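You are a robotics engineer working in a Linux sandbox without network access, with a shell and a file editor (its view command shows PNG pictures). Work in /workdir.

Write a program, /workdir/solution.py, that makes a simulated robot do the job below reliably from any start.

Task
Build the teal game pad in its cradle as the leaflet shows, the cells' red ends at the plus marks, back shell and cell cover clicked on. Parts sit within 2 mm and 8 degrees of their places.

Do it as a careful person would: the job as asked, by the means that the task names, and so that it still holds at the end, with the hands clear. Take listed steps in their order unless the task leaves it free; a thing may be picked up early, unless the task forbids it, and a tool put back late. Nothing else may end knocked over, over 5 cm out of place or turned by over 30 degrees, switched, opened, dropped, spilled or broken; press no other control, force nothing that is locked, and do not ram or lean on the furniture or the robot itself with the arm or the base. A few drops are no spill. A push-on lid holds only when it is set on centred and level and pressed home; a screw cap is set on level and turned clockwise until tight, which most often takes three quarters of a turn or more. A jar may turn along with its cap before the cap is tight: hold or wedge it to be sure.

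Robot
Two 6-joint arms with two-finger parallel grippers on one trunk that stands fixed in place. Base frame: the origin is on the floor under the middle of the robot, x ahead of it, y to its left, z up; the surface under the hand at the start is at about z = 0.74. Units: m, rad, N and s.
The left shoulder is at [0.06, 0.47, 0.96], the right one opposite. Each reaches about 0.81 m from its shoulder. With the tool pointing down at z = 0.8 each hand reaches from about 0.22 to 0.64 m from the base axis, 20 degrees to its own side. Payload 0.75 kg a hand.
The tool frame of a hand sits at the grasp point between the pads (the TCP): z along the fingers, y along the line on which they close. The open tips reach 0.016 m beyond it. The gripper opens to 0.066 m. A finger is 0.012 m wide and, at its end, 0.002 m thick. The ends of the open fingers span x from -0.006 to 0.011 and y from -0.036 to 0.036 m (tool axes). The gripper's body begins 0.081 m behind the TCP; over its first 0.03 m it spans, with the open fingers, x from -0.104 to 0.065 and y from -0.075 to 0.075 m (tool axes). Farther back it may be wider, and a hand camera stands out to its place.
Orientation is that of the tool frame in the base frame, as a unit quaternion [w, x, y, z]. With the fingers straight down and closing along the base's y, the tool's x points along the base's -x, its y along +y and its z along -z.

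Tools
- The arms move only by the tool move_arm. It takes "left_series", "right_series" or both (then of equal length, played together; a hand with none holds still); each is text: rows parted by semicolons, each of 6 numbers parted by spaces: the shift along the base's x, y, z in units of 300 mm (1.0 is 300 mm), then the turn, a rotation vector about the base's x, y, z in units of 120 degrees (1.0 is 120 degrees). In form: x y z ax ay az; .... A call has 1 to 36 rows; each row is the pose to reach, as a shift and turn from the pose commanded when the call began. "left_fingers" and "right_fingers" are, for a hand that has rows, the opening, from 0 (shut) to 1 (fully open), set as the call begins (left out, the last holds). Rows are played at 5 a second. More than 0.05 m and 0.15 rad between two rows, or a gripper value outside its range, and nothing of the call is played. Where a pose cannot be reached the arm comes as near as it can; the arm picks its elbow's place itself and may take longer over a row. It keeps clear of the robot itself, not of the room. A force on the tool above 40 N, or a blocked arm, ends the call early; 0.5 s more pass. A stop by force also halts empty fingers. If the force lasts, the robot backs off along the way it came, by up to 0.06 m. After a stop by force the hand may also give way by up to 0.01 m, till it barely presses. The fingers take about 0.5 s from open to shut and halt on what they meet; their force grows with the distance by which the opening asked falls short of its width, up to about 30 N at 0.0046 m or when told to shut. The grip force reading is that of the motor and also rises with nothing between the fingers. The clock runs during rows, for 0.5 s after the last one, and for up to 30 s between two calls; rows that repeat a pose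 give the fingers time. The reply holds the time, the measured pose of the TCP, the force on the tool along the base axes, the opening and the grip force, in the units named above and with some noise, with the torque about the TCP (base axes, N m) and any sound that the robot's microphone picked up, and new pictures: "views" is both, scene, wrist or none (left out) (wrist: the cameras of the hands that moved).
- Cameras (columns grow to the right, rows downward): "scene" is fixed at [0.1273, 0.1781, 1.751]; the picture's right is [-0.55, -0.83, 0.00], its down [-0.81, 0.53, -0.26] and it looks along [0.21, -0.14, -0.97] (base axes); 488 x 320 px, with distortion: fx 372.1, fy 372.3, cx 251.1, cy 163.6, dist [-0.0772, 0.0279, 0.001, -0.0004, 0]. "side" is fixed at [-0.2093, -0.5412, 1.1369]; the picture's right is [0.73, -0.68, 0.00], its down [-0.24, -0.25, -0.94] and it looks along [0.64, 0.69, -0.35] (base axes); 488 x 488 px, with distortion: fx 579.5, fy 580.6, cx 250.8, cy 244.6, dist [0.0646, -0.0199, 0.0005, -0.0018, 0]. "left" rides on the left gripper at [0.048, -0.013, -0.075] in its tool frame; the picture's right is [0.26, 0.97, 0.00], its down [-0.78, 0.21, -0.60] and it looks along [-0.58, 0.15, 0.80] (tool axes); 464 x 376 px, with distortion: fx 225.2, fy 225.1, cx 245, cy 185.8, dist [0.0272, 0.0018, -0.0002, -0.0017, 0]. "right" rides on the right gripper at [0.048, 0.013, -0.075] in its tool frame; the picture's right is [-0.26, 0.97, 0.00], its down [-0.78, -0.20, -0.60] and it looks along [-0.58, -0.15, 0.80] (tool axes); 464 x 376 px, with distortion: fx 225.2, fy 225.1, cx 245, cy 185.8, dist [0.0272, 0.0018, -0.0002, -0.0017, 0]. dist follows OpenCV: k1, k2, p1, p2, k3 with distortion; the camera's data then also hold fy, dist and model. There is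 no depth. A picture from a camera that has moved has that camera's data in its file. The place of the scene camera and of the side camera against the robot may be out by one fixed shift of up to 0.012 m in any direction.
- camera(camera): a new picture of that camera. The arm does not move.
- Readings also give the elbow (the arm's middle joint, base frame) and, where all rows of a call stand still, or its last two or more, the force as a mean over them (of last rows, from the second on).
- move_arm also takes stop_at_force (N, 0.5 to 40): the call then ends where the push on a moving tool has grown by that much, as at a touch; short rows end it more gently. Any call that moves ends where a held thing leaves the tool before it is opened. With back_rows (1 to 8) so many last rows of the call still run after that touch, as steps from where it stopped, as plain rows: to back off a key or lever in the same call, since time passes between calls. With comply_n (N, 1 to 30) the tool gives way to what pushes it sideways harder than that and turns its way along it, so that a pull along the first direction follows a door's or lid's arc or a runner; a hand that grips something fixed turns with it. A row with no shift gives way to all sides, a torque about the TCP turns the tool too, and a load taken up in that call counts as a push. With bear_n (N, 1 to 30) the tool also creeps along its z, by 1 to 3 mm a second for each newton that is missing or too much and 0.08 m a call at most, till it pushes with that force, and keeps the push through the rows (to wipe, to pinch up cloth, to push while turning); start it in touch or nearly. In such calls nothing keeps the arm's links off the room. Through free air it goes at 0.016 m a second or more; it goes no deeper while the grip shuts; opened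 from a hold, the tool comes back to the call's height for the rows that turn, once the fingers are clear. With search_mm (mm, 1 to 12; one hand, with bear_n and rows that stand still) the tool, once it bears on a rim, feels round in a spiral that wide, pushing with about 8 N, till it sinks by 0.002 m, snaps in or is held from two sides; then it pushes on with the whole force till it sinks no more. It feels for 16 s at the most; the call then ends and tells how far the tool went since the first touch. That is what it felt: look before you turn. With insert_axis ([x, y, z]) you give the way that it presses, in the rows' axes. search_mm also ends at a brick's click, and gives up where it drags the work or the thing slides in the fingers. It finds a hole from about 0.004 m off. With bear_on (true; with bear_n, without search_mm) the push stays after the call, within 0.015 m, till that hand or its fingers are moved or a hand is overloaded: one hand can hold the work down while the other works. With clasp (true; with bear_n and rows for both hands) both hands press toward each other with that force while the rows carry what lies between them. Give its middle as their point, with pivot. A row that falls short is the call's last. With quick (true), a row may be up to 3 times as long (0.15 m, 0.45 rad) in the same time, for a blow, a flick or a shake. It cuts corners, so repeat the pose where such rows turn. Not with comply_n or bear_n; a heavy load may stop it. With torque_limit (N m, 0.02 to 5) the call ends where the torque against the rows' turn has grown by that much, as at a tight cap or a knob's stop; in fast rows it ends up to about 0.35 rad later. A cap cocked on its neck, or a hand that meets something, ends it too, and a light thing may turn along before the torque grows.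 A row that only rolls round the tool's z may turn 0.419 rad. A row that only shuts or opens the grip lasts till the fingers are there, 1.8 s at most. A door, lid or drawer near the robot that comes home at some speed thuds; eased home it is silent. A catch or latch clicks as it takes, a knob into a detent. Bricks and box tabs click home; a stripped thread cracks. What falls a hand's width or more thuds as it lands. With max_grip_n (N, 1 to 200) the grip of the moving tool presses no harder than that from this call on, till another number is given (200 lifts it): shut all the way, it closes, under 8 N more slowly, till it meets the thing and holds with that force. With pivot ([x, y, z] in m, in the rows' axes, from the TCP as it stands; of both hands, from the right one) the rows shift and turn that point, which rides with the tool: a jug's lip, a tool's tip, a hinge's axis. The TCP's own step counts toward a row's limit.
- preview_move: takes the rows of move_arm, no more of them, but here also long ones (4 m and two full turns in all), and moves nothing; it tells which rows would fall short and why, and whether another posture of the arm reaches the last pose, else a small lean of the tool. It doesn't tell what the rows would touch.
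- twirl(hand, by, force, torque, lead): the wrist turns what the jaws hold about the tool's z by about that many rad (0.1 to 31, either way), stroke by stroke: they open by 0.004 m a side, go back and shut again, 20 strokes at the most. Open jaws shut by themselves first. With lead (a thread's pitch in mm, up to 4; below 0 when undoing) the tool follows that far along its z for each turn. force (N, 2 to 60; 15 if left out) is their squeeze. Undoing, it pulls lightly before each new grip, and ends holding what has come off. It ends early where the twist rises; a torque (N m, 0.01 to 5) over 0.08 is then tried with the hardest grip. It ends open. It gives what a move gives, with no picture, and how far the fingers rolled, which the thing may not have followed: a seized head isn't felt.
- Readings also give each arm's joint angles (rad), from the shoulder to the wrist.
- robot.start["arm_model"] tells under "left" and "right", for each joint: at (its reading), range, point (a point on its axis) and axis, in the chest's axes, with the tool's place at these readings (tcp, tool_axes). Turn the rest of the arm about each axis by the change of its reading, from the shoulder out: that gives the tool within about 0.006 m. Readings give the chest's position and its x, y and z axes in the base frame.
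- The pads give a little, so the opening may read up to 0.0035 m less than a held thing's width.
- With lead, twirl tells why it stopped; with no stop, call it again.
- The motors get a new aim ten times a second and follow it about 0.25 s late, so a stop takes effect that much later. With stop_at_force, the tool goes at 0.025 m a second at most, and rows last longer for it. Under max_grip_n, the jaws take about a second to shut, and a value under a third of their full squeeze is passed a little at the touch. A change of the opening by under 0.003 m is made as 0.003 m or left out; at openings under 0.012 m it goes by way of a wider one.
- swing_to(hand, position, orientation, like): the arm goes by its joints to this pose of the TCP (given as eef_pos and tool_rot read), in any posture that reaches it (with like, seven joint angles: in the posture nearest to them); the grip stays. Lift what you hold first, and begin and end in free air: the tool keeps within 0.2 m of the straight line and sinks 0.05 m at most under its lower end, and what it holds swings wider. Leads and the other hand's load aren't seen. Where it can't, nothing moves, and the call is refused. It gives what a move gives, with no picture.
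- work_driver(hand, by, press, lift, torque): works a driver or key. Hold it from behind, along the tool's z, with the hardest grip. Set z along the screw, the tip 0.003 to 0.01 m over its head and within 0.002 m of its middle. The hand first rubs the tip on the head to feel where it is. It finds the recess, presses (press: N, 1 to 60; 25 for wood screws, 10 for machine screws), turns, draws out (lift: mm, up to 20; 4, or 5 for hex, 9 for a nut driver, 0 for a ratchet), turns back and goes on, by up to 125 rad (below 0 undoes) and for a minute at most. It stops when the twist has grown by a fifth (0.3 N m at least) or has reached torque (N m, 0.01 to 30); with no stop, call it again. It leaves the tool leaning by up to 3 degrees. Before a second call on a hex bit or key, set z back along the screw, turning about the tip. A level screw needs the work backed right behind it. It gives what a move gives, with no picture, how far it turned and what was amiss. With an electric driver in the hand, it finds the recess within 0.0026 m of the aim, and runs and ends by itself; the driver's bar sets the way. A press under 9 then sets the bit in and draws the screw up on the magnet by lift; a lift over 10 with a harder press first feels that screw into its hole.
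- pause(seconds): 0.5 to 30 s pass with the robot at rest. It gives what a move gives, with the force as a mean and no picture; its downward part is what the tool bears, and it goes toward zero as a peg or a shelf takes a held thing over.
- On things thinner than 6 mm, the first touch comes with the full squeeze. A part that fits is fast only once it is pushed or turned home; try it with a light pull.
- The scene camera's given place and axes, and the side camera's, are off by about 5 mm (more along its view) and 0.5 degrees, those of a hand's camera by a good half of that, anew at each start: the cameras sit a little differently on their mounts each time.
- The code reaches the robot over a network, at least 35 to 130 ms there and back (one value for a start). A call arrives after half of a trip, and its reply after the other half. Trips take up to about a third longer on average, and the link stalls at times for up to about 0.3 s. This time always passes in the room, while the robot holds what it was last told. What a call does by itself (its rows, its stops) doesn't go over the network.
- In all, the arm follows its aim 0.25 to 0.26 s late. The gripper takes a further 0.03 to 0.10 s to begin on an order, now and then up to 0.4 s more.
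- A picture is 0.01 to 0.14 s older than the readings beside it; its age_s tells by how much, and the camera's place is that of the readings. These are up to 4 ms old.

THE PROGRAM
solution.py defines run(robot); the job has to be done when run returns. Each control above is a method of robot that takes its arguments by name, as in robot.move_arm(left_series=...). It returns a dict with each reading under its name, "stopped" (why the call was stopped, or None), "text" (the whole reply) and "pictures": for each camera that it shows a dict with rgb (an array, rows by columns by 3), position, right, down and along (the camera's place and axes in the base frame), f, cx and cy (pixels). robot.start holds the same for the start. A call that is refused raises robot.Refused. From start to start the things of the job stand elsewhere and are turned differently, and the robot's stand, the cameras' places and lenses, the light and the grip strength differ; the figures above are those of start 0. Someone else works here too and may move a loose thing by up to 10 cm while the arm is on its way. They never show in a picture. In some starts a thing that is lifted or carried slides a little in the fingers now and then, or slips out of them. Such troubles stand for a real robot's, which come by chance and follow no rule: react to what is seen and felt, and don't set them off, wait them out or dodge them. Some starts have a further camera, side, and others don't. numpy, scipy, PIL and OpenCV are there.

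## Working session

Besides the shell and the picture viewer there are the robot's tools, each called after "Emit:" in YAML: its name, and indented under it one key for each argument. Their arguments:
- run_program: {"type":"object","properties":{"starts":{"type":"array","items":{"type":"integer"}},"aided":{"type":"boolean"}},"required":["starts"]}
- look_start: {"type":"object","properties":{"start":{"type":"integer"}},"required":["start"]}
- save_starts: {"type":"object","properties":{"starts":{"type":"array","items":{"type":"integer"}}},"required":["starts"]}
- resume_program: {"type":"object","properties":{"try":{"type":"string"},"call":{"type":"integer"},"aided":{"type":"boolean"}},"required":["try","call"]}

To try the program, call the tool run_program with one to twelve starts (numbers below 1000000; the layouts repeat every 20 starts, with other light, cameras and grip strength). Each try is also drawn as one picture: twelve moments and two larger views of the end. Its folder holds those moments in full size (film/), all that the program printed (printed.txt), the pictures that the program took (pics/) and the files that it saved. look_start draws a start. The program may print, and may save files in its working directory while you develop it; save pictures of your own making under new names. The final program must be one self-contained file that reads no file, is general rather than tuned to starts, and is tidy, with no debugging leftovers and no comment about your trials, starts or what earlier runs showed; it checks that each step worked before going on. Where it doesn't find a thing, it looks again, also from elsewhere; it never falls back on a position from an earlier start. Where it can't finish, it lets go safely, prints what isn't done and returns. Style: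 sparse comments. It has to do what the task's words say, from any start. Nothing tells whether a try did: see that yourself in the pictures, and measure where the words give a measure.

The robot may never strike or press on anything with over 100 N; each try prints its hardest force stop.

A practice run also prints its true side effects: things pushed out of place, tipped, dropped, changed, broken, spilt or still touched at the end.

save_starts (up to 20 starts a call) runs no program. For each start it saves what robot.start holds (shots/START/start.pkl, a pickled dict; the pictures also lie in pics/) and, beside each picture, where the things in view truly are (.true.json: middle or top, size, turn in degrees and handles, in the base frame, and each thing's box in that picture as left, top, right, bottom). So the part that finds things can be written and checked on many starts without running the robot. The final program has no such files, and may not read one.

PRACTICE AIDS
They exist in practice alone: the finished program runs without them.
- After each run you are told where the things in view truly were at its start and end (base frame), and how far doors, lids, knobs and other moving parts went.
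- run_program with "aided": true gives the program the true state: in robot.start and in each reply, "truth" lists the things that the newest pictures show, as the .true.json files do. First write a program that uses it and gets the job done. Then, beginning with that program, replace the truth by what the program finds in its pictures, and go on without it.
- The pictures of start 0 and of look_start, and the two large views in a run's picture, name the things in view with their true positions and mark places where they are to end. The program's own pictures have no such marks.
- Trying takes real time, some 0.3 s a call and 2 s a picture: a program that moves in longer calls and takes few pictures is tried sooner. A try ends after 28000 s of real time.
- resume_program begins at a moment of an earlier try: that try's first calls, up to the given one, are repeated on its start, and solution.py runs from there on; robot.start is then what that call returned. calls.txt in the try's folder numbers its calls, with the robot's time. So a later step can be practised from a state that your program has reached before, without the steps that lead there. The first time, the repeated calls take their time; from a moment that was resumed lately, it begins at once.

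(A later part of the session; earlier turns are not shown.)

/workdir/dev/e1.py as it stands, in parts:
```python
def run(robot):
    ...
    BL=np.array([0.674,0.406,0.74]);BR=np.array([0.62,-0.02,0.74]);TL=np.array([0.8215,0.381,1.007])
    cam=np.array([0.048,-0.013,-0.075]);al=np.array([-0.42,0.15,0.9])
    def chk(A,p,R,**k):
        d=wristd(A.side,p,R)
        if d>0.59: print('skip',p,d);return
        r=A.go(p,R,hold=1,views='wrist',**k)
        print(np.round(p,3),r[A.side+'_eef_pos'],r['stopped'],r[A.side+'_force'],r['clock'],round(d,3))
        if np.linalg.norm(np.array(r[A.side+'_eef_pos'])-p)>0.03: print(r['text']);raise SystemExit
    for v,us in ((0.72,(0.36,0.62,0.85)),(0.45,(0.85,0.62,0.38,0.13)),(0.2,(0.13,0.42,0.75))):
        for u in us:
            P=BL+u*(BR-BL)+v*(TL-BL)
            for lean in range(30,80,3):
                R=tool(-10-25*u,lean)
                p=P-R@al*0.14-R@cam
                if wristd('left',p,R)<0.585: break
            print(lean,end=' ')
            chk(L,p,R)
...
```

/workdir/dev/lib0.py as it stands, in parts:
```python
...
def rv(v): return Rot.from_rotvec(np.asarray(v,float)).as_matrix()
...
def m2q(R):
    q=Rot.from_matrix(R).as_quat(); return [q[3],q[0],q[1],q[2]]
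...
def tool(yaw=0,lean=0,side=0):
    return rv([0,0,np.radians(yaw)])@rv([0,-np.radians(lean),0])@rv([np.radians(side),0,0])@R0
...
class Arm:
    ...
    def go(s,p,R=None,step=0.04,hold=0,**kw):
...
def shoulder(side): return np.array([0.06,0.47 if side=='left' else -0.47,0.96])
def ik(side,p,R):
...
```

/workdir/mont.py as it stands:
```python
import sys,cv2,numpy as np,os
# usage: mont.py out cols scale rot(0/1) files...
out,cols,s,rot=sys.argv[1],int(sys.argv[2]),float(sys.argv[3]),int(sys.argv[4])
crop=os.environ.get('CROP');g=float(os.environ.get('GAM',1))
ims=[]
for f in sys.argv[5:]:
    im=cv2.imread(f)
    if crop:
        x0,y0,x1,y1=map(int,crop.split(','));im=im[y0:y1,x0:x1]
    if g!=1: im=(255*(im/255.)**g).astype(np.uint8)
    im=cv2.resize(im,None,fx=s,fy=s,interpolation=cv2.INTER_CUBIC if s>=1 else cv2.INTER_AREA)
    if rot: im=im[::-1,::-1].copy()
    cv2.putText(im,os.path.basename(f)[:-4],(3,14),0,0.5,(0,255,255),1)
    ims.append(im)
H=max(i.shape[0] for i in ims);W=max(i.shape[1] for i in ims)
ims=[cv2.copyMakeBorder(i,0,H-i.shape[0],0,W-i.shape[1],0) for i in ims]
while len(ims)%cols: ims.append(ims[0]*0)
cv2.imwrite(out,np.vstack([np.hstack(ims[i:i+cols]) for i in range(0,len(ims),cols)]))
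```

Emit:
run_program:
  starts: [0]

```text
start 0: the program ran to its end; ended at 10 s after 6 calls; force stops 0; side effects: none; picture: runs/004_start0/film.png
truly, at the start (base frame, m): orange round key middle [0.489, -0.009, 0.747], turned 137.0 degrees; purple round key middle [0.346, 0.012, 0.747], turned 150.0 degrees; white round key middle [0.447, -0.035, 0.747], turned -100.0 degrees; pink round key middle [0.491, -0.061, 0.747], turned -125.0 degrees; cross key middle [0.313, -0.258, 0.749], turned 76.0 degrees; menu key middle [0.338, 0.091, 0.747], turned -18.0 degrees; menu key middle [0.542, -0.053, 0.747], turned -11.0 degrees; shoulder key middle [0.393, -0.107, 0.747], turned 131.0 degrees; rumble motor middle [0.295, -0.094, 0.752], turned -158.0 degrees; shoulder key middle [0.339, 0.188, 0.747], turned -168.0 degrees; rumble motor middle [0.347, -0.036, 0.752], turned -134.0 degrees; square contact pad middle [0.469, 0.408, 0.756], turned -102.0 degrees; square contact pad middle [0.456, 0.343, 0.756], turned -102.0 degrees; narrow contact pad middle [0.446, 0.293, 0.756], turned -12.0 degrees; circuit board middle [0.55, 0.371, 0.759], turned -96.0 degrees; pad cell middle [0.341, 0.246, 0.747], turned -160.0 degrees
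truly, at the end (base frame, m): orange round key middle [0.489, -0.009, 0.747], turned 137.0 degrees; purple round key middle [0.346, 0.012, 0.747], turned 150.0 degrees; white round key middle [0.447, -0.035, 0.747], turned -100.0 degrees; pink round key middle [0.491, -0.061, 0.747], turned -125.0 degrees; cross key middle [0.313, -0.258, 0.749], turned 76.0 degrees; menu key middle [0.338, 0.091, 0.747], turned -18.0 degrees; menu key middle [0.542, -0.053, 0.747], turned -11.0 degrees; shoulder key middle [0.393, -0.107, 0.747], turned 131.0 degrees; rumble motor middle [0.295, -0.094, 0.752], turned -158.0 degrees; shoulder key middle [0.339, 0.188, 0.747], turned -168.0 degrees; rumble motor middle [0.347, -0.036, 0.752], turned -134.0 degrees; square contact pad middle [0.469, 0.408, 0.756], turned -102.0 degrees; square contact pad middle [0.456, 0.343, 0.756], turned -102.0 degrees; narrow contact pad middle [0.446, 0.293, 0.756], turned -12.0 degrees; circuit board middle [0.55, 0.371, 0.759], turned -96.0 degrees; pad cell middle [0.341, 0.246, 0.747], turned -160.0 degrees
42 [0.718 0.241 0.963] [0.7163, 0.242, 0.9584] None [-11.4, 4.0, -1.3] 4.3 0.583
51 [0.701 0.137 0.956] [0.702, 0.1384, 0.9582] None [2.4, -1.0, 3.1] 5.7 0.581
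63 [0.687 0.045 0.946] [0.6867, 0.0481, 0.9396] None [-9.4, 6.8, 0.5] 7.1 0.585
48 [0.652 0.049 0.886] [0.6531, 0.0518, 0.8867] None [3.8, -2.1, 1.7] 8.3 0.581
36 [0.669 0.14  0.895] [0.6602, 0.1428, 0.8574] None [-1.5, 0.9, -2.5] 9.7 0.583
clock: 9.7
left_eef_pos: [0.6602, 0.1428, 0.8574]
left_tool_rot: [0.276, 0.216, 0.934, -0.066]
left_force: [-1.5, 0.9, -2.5]
left_ft_torque: [-0.05, -0.13, 0.03]
left_finger_gap: 0.066
left_grasp_force: 0.0
left_joint angles: [0.506, 0.965, 0.0, 0.798, -0.033, 0.806, 0.068]
left_elbow: [0.3049, 0.334, 1.082]
right_eef_pos: [0.2499, -0.2984, 1.0535]
right_tool_rot: [-0.005, 0.0, 1.0, -0.004]
right_force: [1.8, 1.8, -0.2]
right_ft_torque: [-0.01, 0.0, 0.0]
right_finger_gap: 0.066
right_grasp_force: 0.0
right_joint angles: [0.733, -0.332, 0.0, 1.936, 0.002, 1.552, 0.733]
right_elbow: [0.0289, -0.4977, 1.2631]
left joints allow a turn about the tool's z of: [3.142, -2.967]
chest position: [-0.0, 0.0, 0.96]
chest axes: [[1.0, 0.0, 0.0], [0.0, 1.0, 0.0], [0.0, 0.0, 1.0]]
```

```bash
cd /workdir; python3 - <<'E'
import sys; sys.path.insert(0,'dev')
from lib0 import *
np.set_printoptions(precision=3,suppress=True)
R=tool(-10-25*.62,36);print(np.array(m2q(R)),ik('left',[0.669,0.14,0.895],R))
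R=tool(-10-25*.85,48);print(np.array(m2q(R)),ik('left',[0.652,0.049,0.886],R))
E
python3 mont.py tmp/a.png 2 1.6 1 $(ls runs/004_start0/pics/*_left.png | tail -5) runs/004_start0/film/11*
```

```text
[ 0.301  0.21   0.928 -0.068] [ 0.507  0.937  0.     0.744 -0.049  0.834  0.083]
[ 0.392  0.246  0.88  -0.11 ] [ 0.637  0.989  0.     0.767 -0.129  0.554  0.171]
```

View /workdir/tmp/a.png

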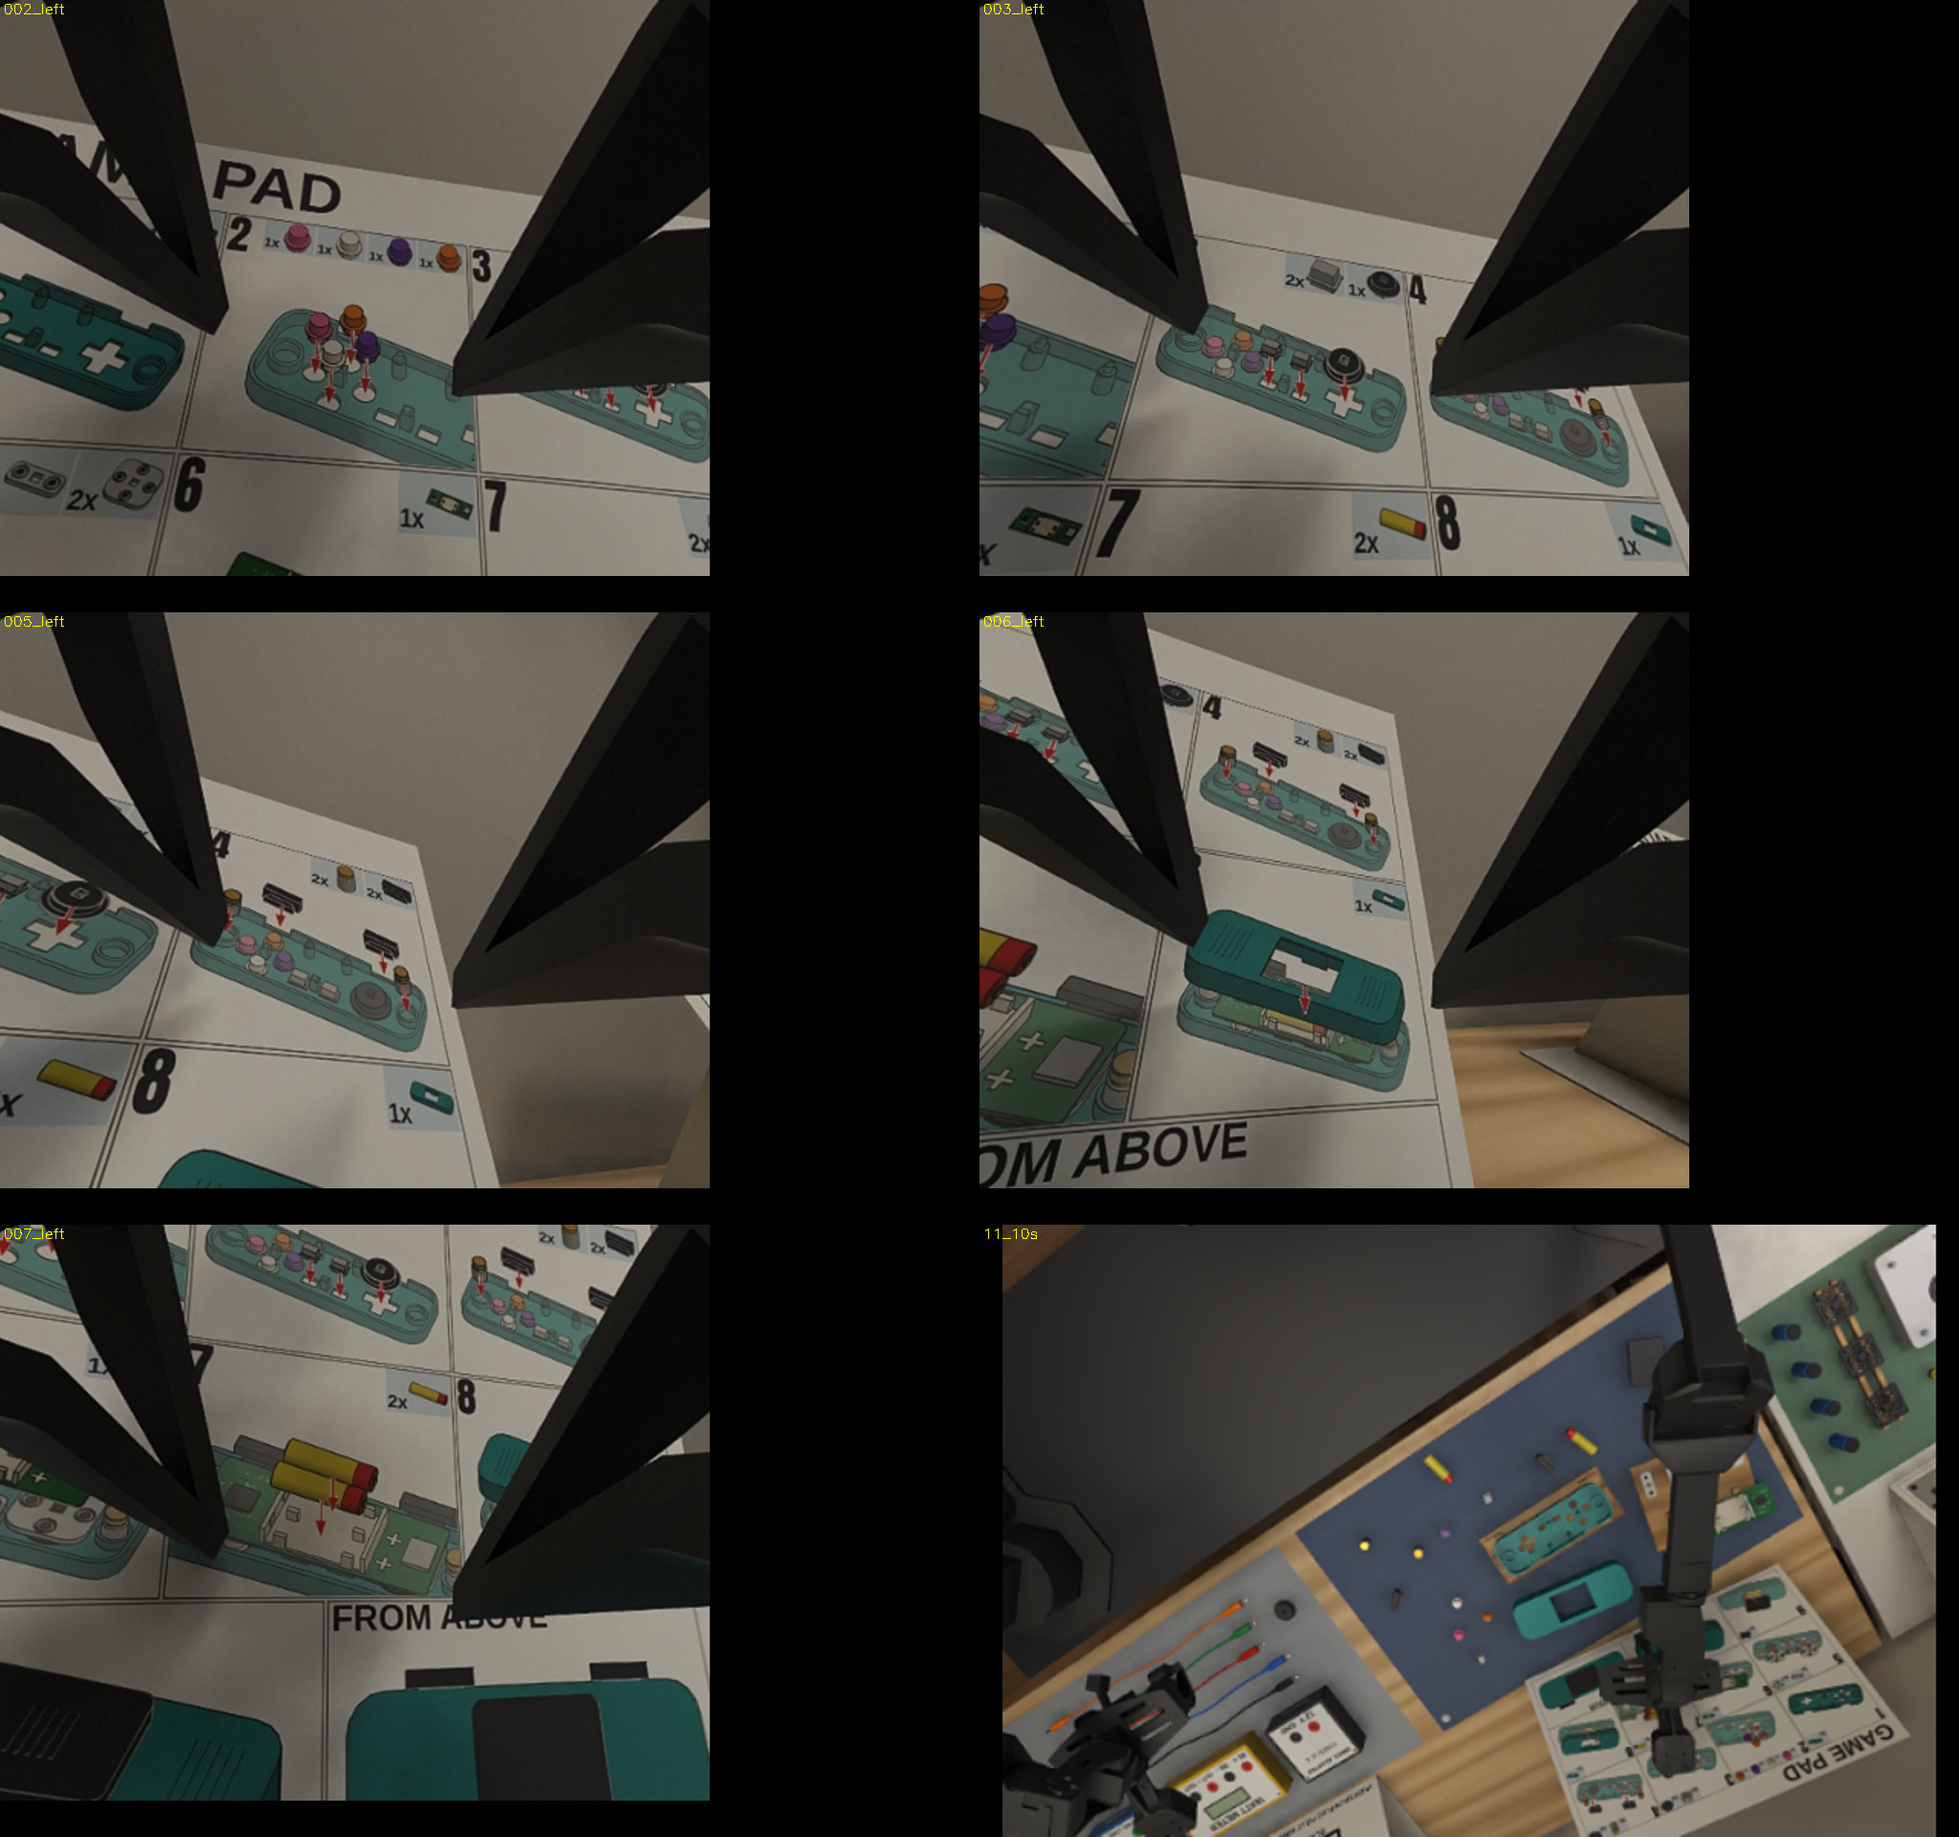

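```bash
cd /workdir; python3 - <<'E'
s=open('dev/e1.py').read()
s=s.replace(">0.03: print",">0.06: print").replace("((0.72,(0.36,0.62,0.85)),(0.45,(0.85,0.62,0.38,0.13)),(0.2,(0.13,0.42,0.75)))","((0.45,(0.38,)),(0.2,(0.13,0.42,0.75)))")
s=s.replace("round(d,3))","round(d,3),np.round(np.array(r[A.side+'_joint angles'])-ik(A.side,p,R),3)[[0,1,3,4,5,6]])")
open('dev/e1.py','w').write(s)
E
cat dev/lib0.py dev/e1.py > solution.py
```

```text
(no output)
```

Emit:
run_program:
  starts: [0]

```text
start 0: the program ran to its end; ended at 69 s after 32 calls; force stops 0; side effects: none; picture: runs/005_start0/film.png
truly, at the start (base frame, m): orange round key middle [0.489, -0.009, 0.747], turned 137.0 degrees; purple round key middle [0.346, 0.012, 0.747], turned 150.0 degrees; white round key middle [0.447, -0.035, 0.747], turned -100.0 degrees; pink round key middle [0.491, -0.061, 0.747], turned -125.0 degrees; cross key middle [0.313, -0.258, 0.749], turned 76.0 degrees; menu key middle [0.338, 0.091, 0.747], turned -18.0 degrees; menu key middle [0.542, -0.053, 0.747], turned -11.0 degrees; shoulder key middle [0.393, -0.107, 0.747], turned 131.0 degrees; rumble motor middle [0.295, -0.094, 0.752], turned -158.0 degrees; shoulder key middle [0.339, 0.188, 0.747], turned -168.0 degrees; rumble motor middle [0.347, -0.036, 0.752], turned -134.0 degrees; square contact pad middle [0.469, 0.408, 0.756], turned -102.0 degrees; square contact pad middle [0.456, 0.343, 0.756], turned -102.0 degrees; narrow contact pad middle [0.446, 0.293, 0.756], turned -12.0 degrees; circuit board middle [0.55, 0.371, 0.759], turned -96.0 degrees; pad cell middle [0.341, 0.246, 0.747], turned -160.0 degrees
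truly, at the end (base frame, m): orange round key middle [0.489, -0.009, 0.747], turned 137.0 degrees; purple round key middle [0.346, 0.012, 0.747], turned 150.0 degrees; white round key middle [0.447, -0.035, 0.747], turned -100.0 degrees; pink round key middle [0.491, -0.061, 0.747], turned -125.0 degrees; cross key middle [0.313, -0.258, 0.749], turned 76.0 degrees; menu key middle [0.338, 0.091, 0.747], turned -18.0 degrees; menu key middle [0.542, -0.053, 0.747], turned -11.0 degrees; shoulder key middle [0.393, -0.107, 0.747], turned 131.0 degrees; rumble motor middle [0.295, -0.094, 0.752], turned -158.0 degrees; shoulder key middle [0.339, 0.188, 0.747], turned -168.0 degrees; rumble motor middle [0.347, -0.036, 0.752], turned -134.0 degrees; square contact pad middle [0.469, 0.408, 0.756], turned -102.0 degrees; square contact pad middle [0.456, 0.343, 0.756], turned -102.0 degrees; narrow contact pad middle [0.446, 0.293, 0.756], turned -12.0 degrees; circuit board middle [0.55, 0.371, 0.759], turned -96.0 degrees; pad cell middle [0.341, 0.246, 0.747], turned -160.0 degrees
0.11 0.8 ] [0.4266, 0.1144, 0.8032] None [-7.4, 5.4, 0.8] 18.2 0.555 [-0.004 -0.024  0.036  0.004 -0.01  -0.003]
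[0.44 0.15 0.81] [0.4349, 0.1525, 0.7955] None [6.8, -5.9, -1.8] 21.4 0.499 [-0.005  0.039 -0.018  0.021  0.027 -0.014]
[0.44 0.14 0.81] [0.4367, 0.1437, 0.8057] None [-4.0, 3.6, -0.9] 26.8 0.506 [ 0.006  0.012 -0.004 -0.017  0.021  0.011]
[0.53 0.11 0.81] [0.5264, 0.111, 0.8089] None [-8.7, 7.0, 0.0] 30.6 0.56 [-0.001 -0.008  0.02   0.006 -0.007 -0.002]
skip [0.53, 0.11, 0.81] 0.6023286800658749
[0.46 0.32 0.8 ] [0.4551, 0.3199, 0.7913] None [5.9, -3.0, -2.0] 32.6 0.429 [ 0.002  0.021 -0.001  0.005  0.006 -0.006]
[0.46 0.32 0.8 ] [0.453, 0.3221, 0.7942] None [-0.5, 0.0, -1.2] 35.8 0.429 [-0.008  0.018 -0.007  0.026  0.031 -0.024]
[0.55 0.37 0.81] [0.5456, 0.3696, 0.8111] None [-8.6, 1.1, 0.6] 39.0 0.503 [ 0.001 -0.014  0.024  0.007 -0.012 -0.007]
[0.55 0.37 0.81] [0.5468, 0.3704, 0.8118] None [-5.6, 0.4, 0.7] 42.2 0.503 [-0.007  0.001 -0.008  0.021  0.027 -0.013]
[0.55 0.37 0.81] [0.5454, 0.3711, 0.8084] None [-6.4, 1.4, -0.8] 47.6 0.503 [ 0.007  0.001  0.005 -0.019  0.013  0.013]
[0.31 0.38 0.79] [0.3076, 0.3804, 0.7907] None [4.7, -1.2, -3.0] 50.8 0.267 [ 0.     0.    -0.002  0.007  0.016 -0.004]
[0.34 0.23 0.79] [0.338, 0.2331, 0.7936] None [-4.0, 3.5, 1.5] 52.4 0.37 [-0.002 -0.019  0.019 -0.002 -0.006  0.003]
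[0.34 0.19 0.78] [0.3368, 0.1939, 0.7843] None [-4.3, 3.3, 1.0] 54.8 0.396 [-0.008 -0.02   0.019  0.021  0.002 -0.022]
[0.34  0.09  0.775] [0.3386, 0.0943, 0.7778] None [-4.3, 5.8, 1.9] 56.2 0.472 [-0.009 -0.015  0.021  0.019 -0.004 -0.02 ]
[0.34 0.   0.78] [0.3381, 0.0044, 0.7809] None [-3.6, 8.5, 0.3] 57.5 0.547 [-0.006 -0.019  0.035  0.014 -0.018 -0.01 ]
[ 0.32  -0.26   0.785] [0.3134, -0.2651, 0.7933] None [-3.3, -1.9, 1.8] 62.3 0.335 [-0.    -0.043  0.034  0.005  0.004 -0.009]
[ 0.39 -0.11  0.78] [0.3868, -0.1165, 0.7855] None [-3.5, -4.1, 0.6] 64.1 0.489 [-0.009 -0.031  0.037  0.014 -0.009 -0.01 ]
[ 0.3   -0.09   0.785] [0.2977, -0.0983, 0.7756] None [3.8, 4.4, -2.1] 65.5 0.45 [-0.01   0.013  0.015  0.014 -0.003 -0.023]
[ 0.46  -0.04   0.785] [0.4566, -0.0455, 0.7865] None [-6.5, -6.0, 1.4] 67.3 0.553 [-0.007 -0.02   0.036  0.02  -0.006 -0.016]
[ 0.53 -0.05  0.78] [0.5244, -0.0552, 0.7806] None [-6.7, -5.6, 1.1] 68.5 0.562 [-0.006 -0.021  0.038  0.025 -0.002 -0.023]
right hand would fall short: row 1 (row 1: joint 2 at its end (1 is at the shoulder); short by 0.171 m and 0.0 rad; no clear posture reaches the last pose from here)
```

```bash
cd /workdir; head -9 runs/005_start0/printed.txt; F=($(ls runs/005_start0/pics/*_left.png | tail -n +2)); echo ${#F[@]};  GAM=0.75 python3 mont.py tmp/a.png 3 1.4 1 ${F[@]:4:6};  GAM=0.75 python3 mont.py tmp/b.png 3 1.4 1 ${F[@]:10:9}
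```

```text
30 [0.684 0.237 0.899] [0.6822, 0.2382, 0.8953] None [-10.8, 4.1, -0.5] 4.1 0.577 [-0.004  0.004  0.     0.014  0.009 -0.015]
30 [0.661 0.346 0.832] [0.6535, 0.3454, 0.8083] None [9.0, -1.8, -1.8] 5.7 0.516 [-0.002  0.039  0.002  0.028  0.005 -0.026]
30 [0.645 0.227 0.832] [0.6412, 0.229, 0.8324] None [-8.5, 3.3, 0.6] 7.2 0.536 [-0.005 -0.013  0.022  0.017 -0.003 -0.014]
33 [0.627 0.092 0.83 ] [0.6221, 0.0956, 0.8284] None [-8.6, 6.6, 1.3] 8.9 0.574 [-0.004 -0.022  0.047  0.02  -0.022 -0.017]
[0.43 0.14 0.83] [0.4284, 0.1428, 0.8331] None [-4.5, 5.9, -0.4] 12.0 0.501 [ 0.002 -0.015  0.02  -0.009 -0.008  0.002]
[0.43 0.17 0.8 ] [0.4301, 0.1695, 0.8041] None [1.9, -2.7, 1.9] 13.2 0.478 [ 0.005 -0.009  0.003 -0.009 -0.001  0.005]
[0.43 0.1  0.8 ] [0.4283, 0.1033, 0.8001] None [-5.4, 5.4, 0.3] 14.4 0.525 [-0.    -0.014  0.026 -0.009 -0.016 -0.   ]
[0.44 0.14 0.85] [0.4366, 0.1419, 0.8515] None [-8.2, 7.1, 0.1] 15.8 0.562 [ 0.002 -0.022  0.035 -0.003 -0.017  0.003]
[0.43 0.19 0.8 ] [0.4291, 0.189, 0.8043] None [2.5, -1.4, 1.6] 17.0 0.534 [ 0.005 -0.014  0.009 -0.002 -0.004  0.007]
23
```

View /workdir/tmp/a.png

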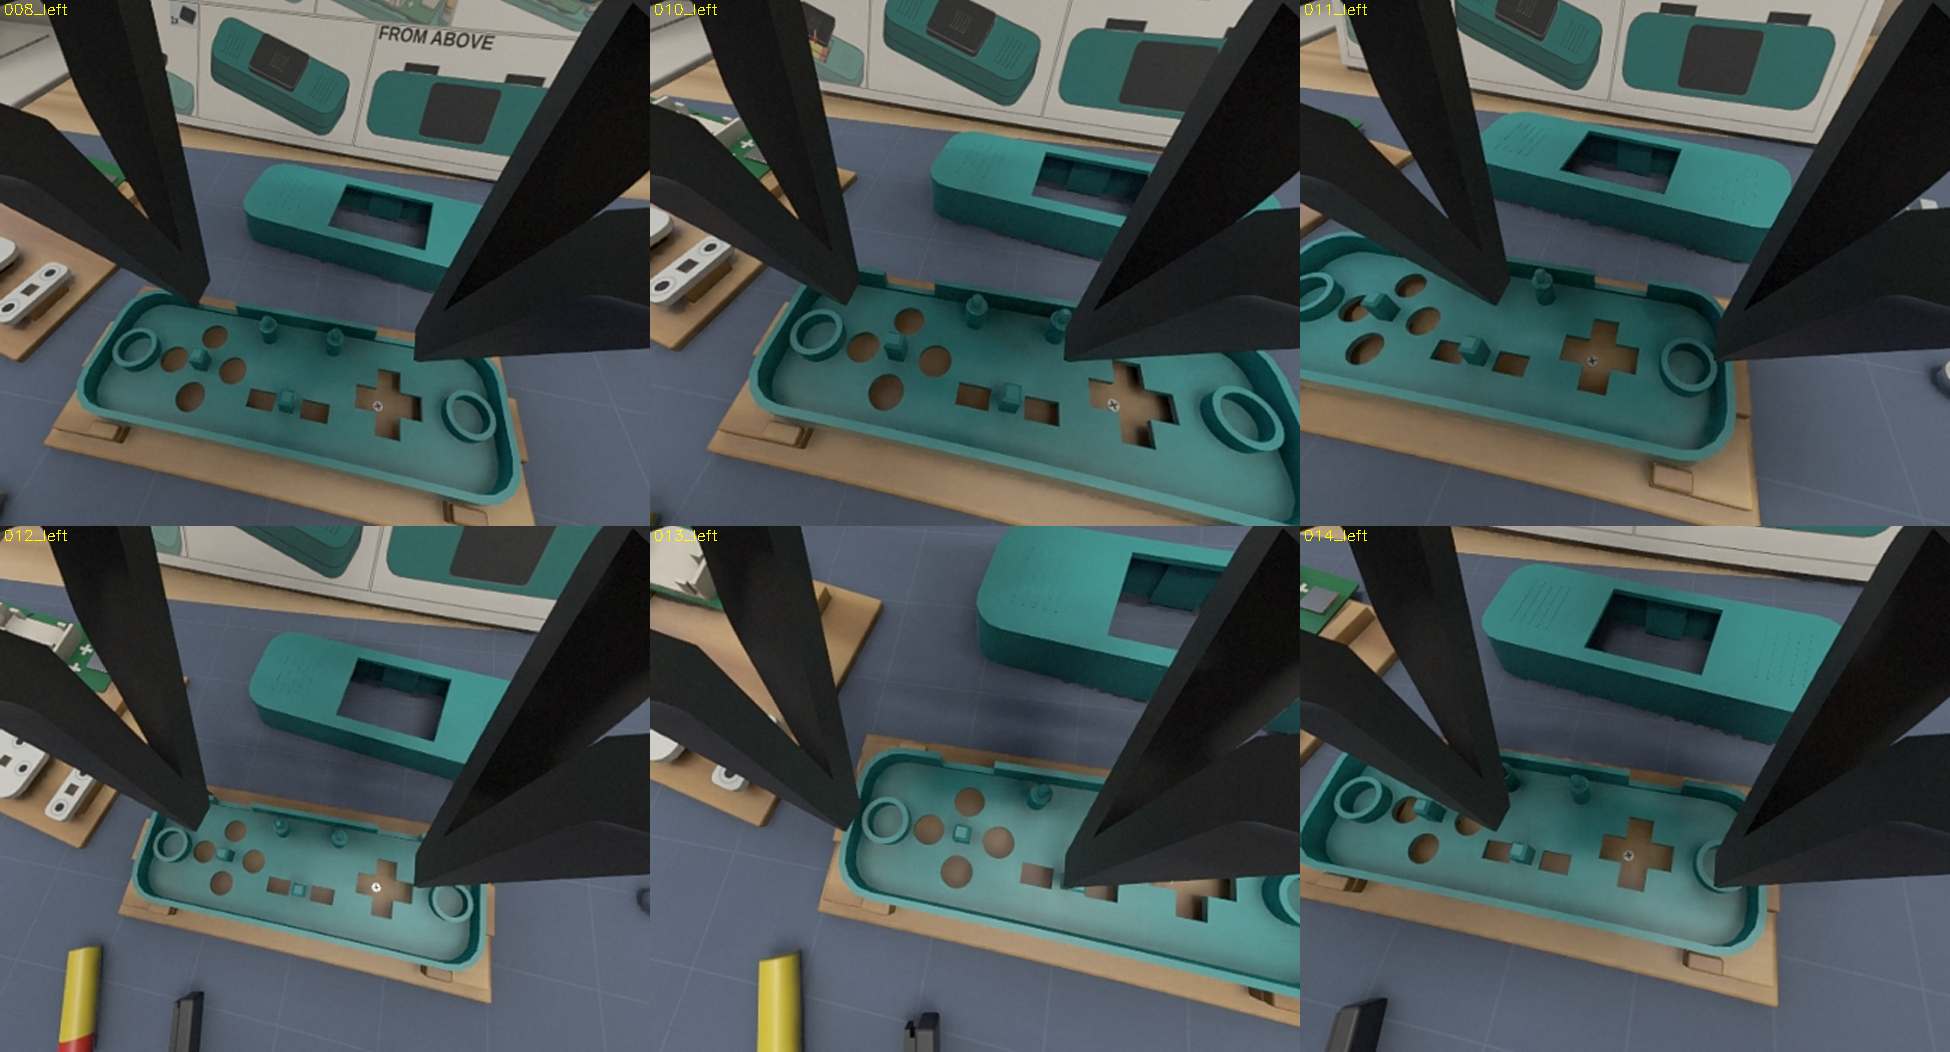

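View /workdir/tmp/b.png

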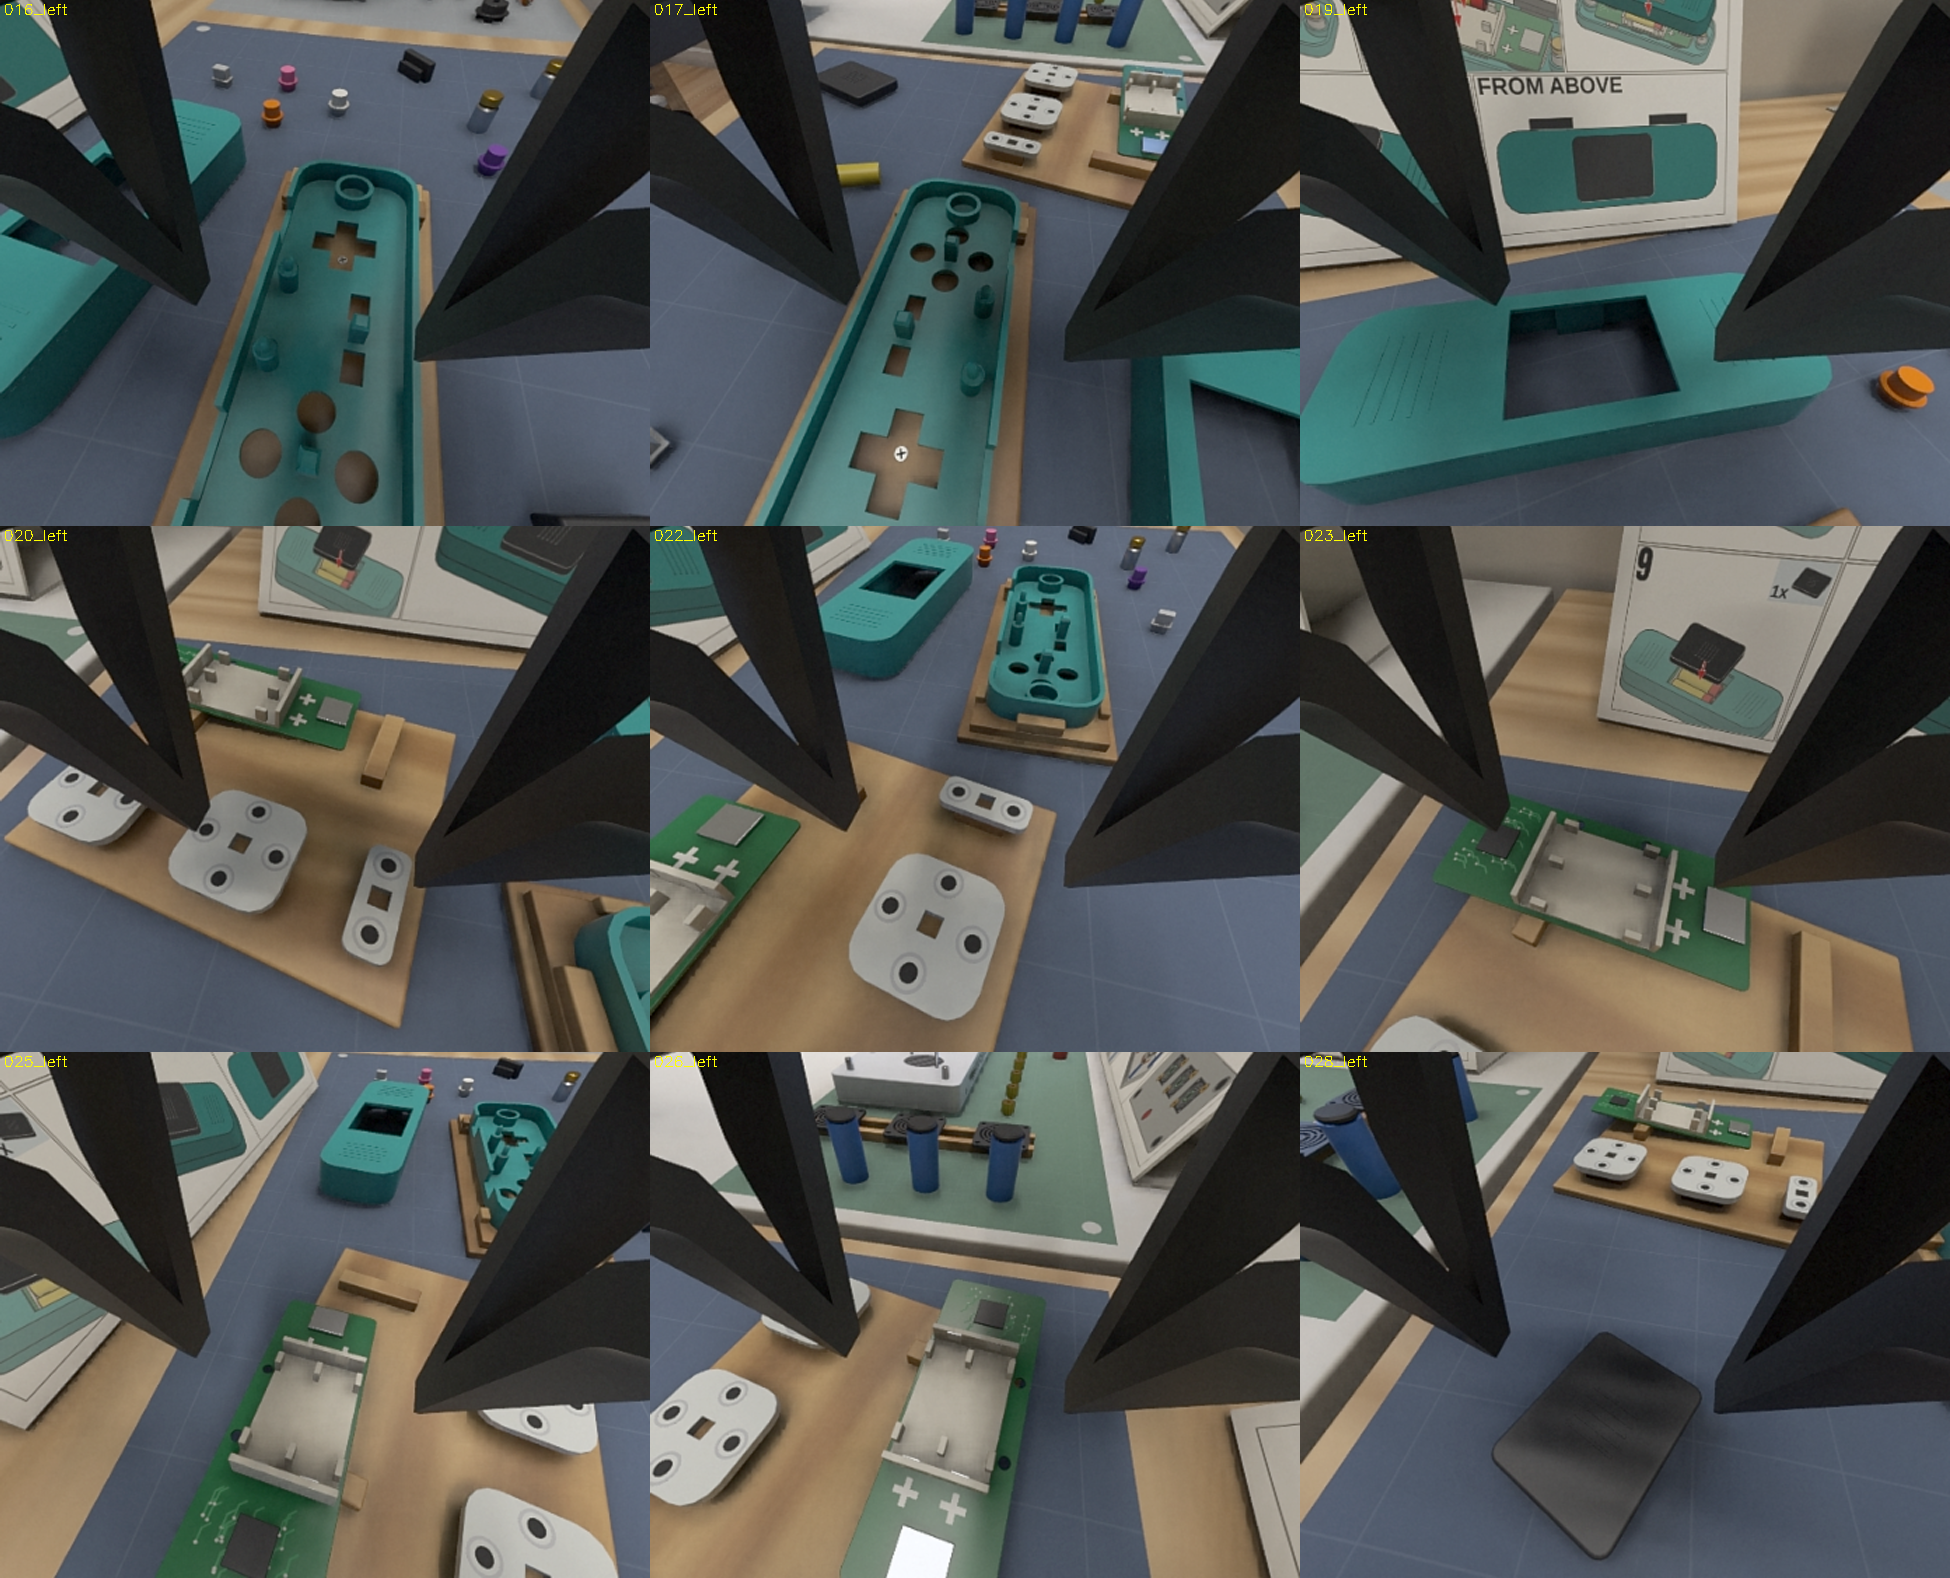

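```bash
cd /workdir; F=($(ls runs/005_start0/pics/*_left.png | tail -n +2)); G=($(ls runs/005_start0/pics/*_right.png | tail -n +2));  CROP=60,0,400,240 GAM=0.6 python3 mont.py tmp/a.png 3 1.9 1 ${F[@]:19:4} ${G[@]}
```

```text
(no output)
```

View /workdir/tmp/a.png

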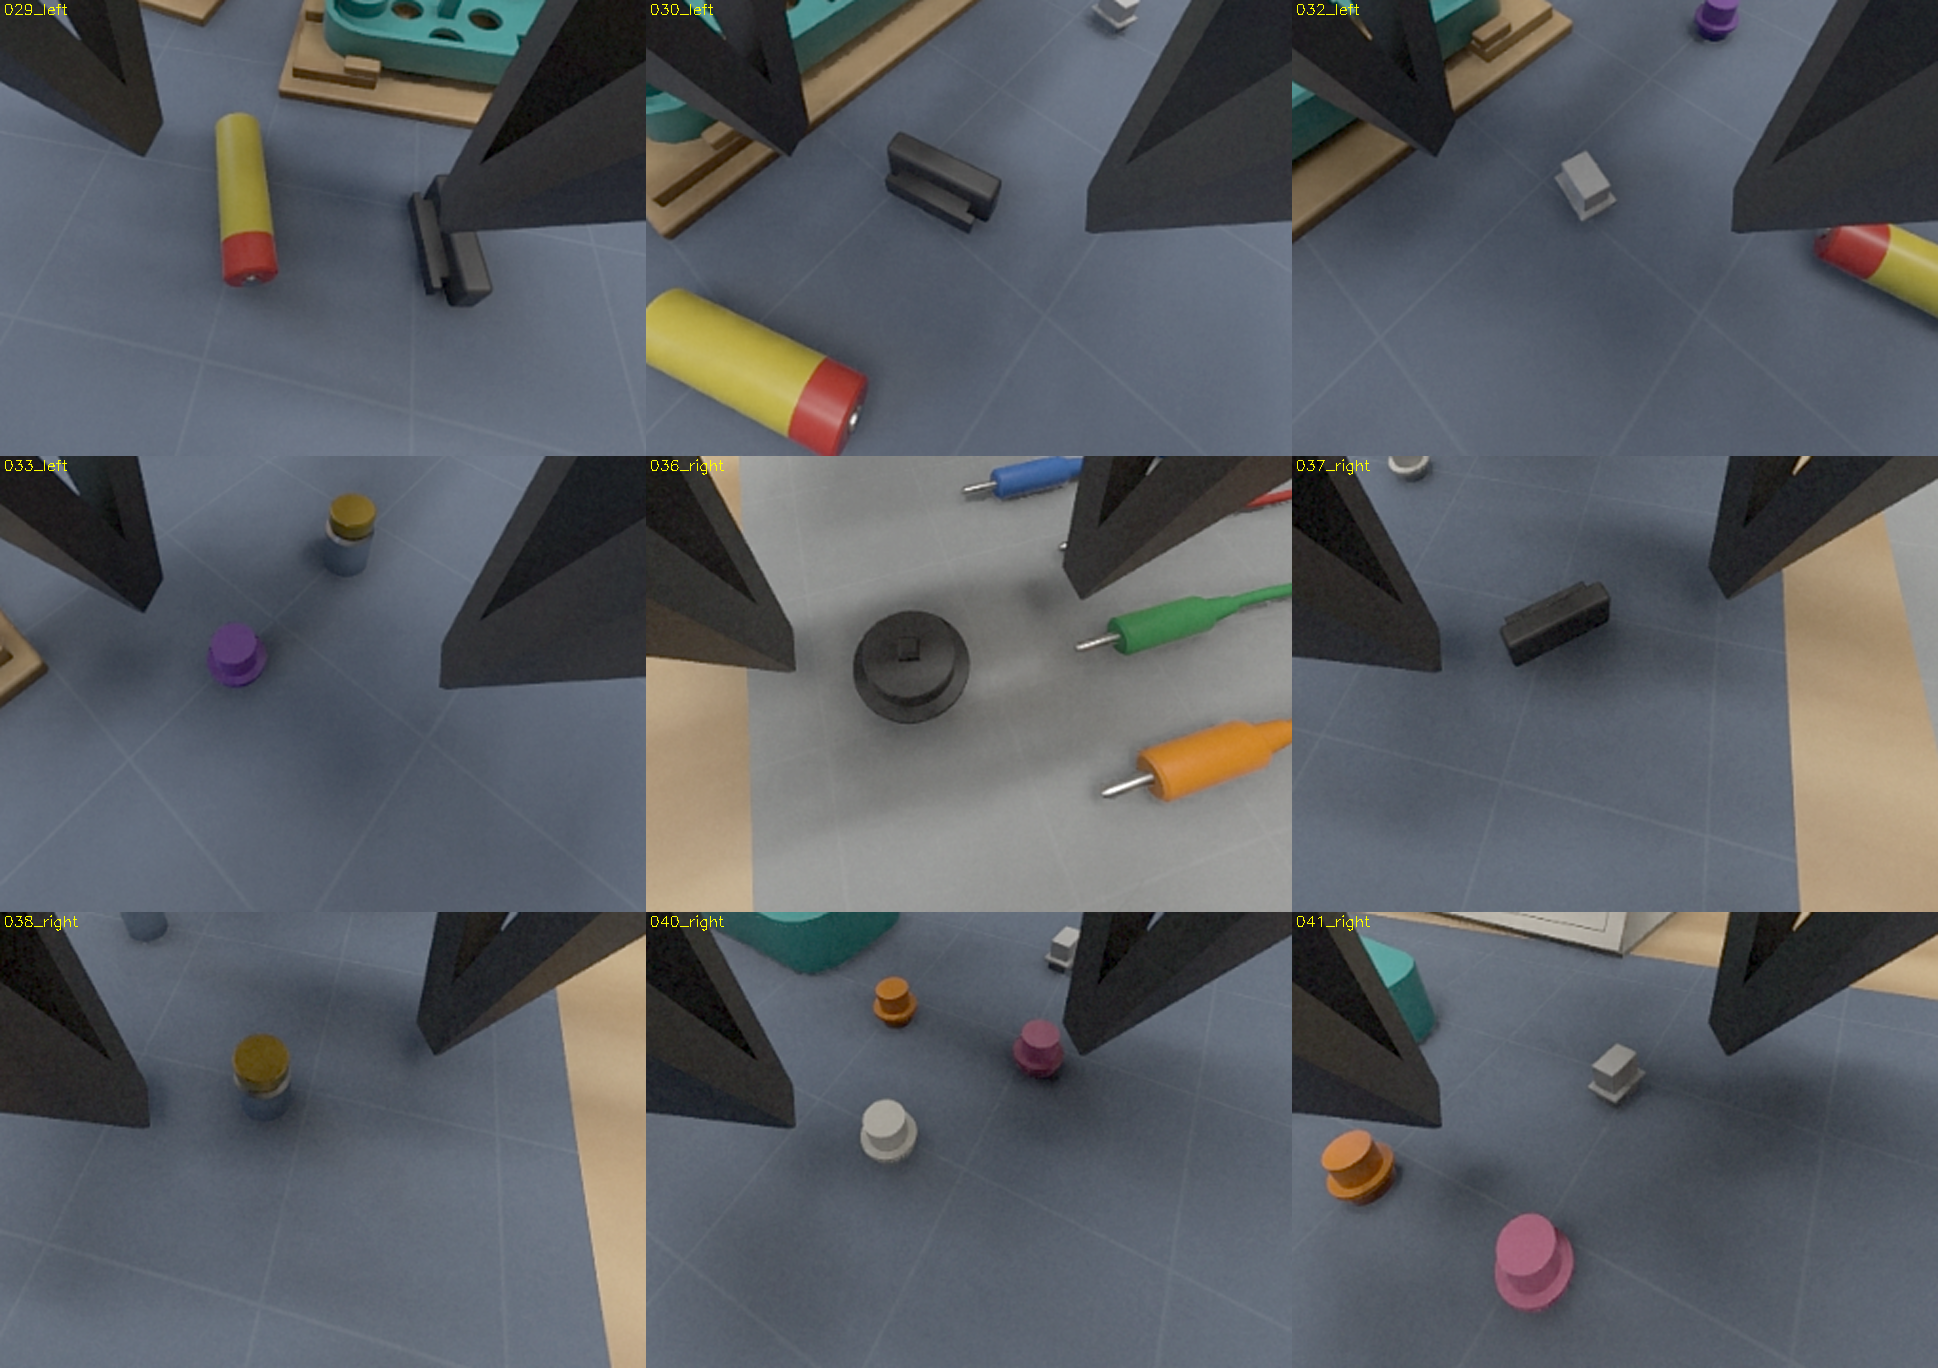

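```bash
cd /workdir; cat >> dev/lib0.py <<'E'
def fk(side,q):
    sg=-1 if side=='left' else 1
    Rz=rv([0,0,sg*q[0]]);F=Rz@rv([0,q[1]+q[3],0])
    w=shoulder(side)+Rz@rv([0,q[1],0])@np.array([0.06,0,0.3])+F[:,2]*L2
    R=F@rv([0,0,sg*q[4]])@rv([0,q[5],0])@rv([0,0,sg*q[6]])
    return w+R[:,2]*L3,R
E
cat > dev/e2.py <<'E'
def run(robot):
    L=Arm(robot,'left');Rr=Arm(robot,'right')
    Rr.go([0.25,-0.3,1.05])
    log=[]
    def rec(tag,q):
        r=L.last
        log.append((tag,np.array(q),np.array(r['left_joint angles']),np.array(r['left_eef_pos']),np.array(r['left_tool_rot']),np.array(r['left_force']),r['clock']))
    for ip,(p,R) in enumerate((([0.45,0.1,0.84],tool(-30,5)),([0.52,0.0,0.84],tool(-45,25)),([0.3,0.3,0.84],tool(-30,0)))):
        L.go(p,R,hold=1);q0=ik('left',p,R);rec(('go',ip),q0)
        for k in range(3):
            L.last=robot.pause(seconds=1+k*2);rec(('pause',ip),q0)
        seq=np.r_[np.arange(1,9),np.arange(7,-9,-1),np.arange(-7,9)]/8
        for amp in (np.array([0.02,0.05,0,-0.05,0.05,0.05,0.05]),):
            for s in seq:
                q=q0+amp*s;L.go(*fk('left',q));rec(('tri',ip),q)
        for k in range(3):
            L.last=robot.pause(seconds=1+k*2);rec(('pause',ip),q)
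    pickle.dump(log,open('log.pkl','wb'))
    print(L.last['text'])
E
cat dev/lib0.py dev/e2.py > solution.py
```

```text
(no output)
```

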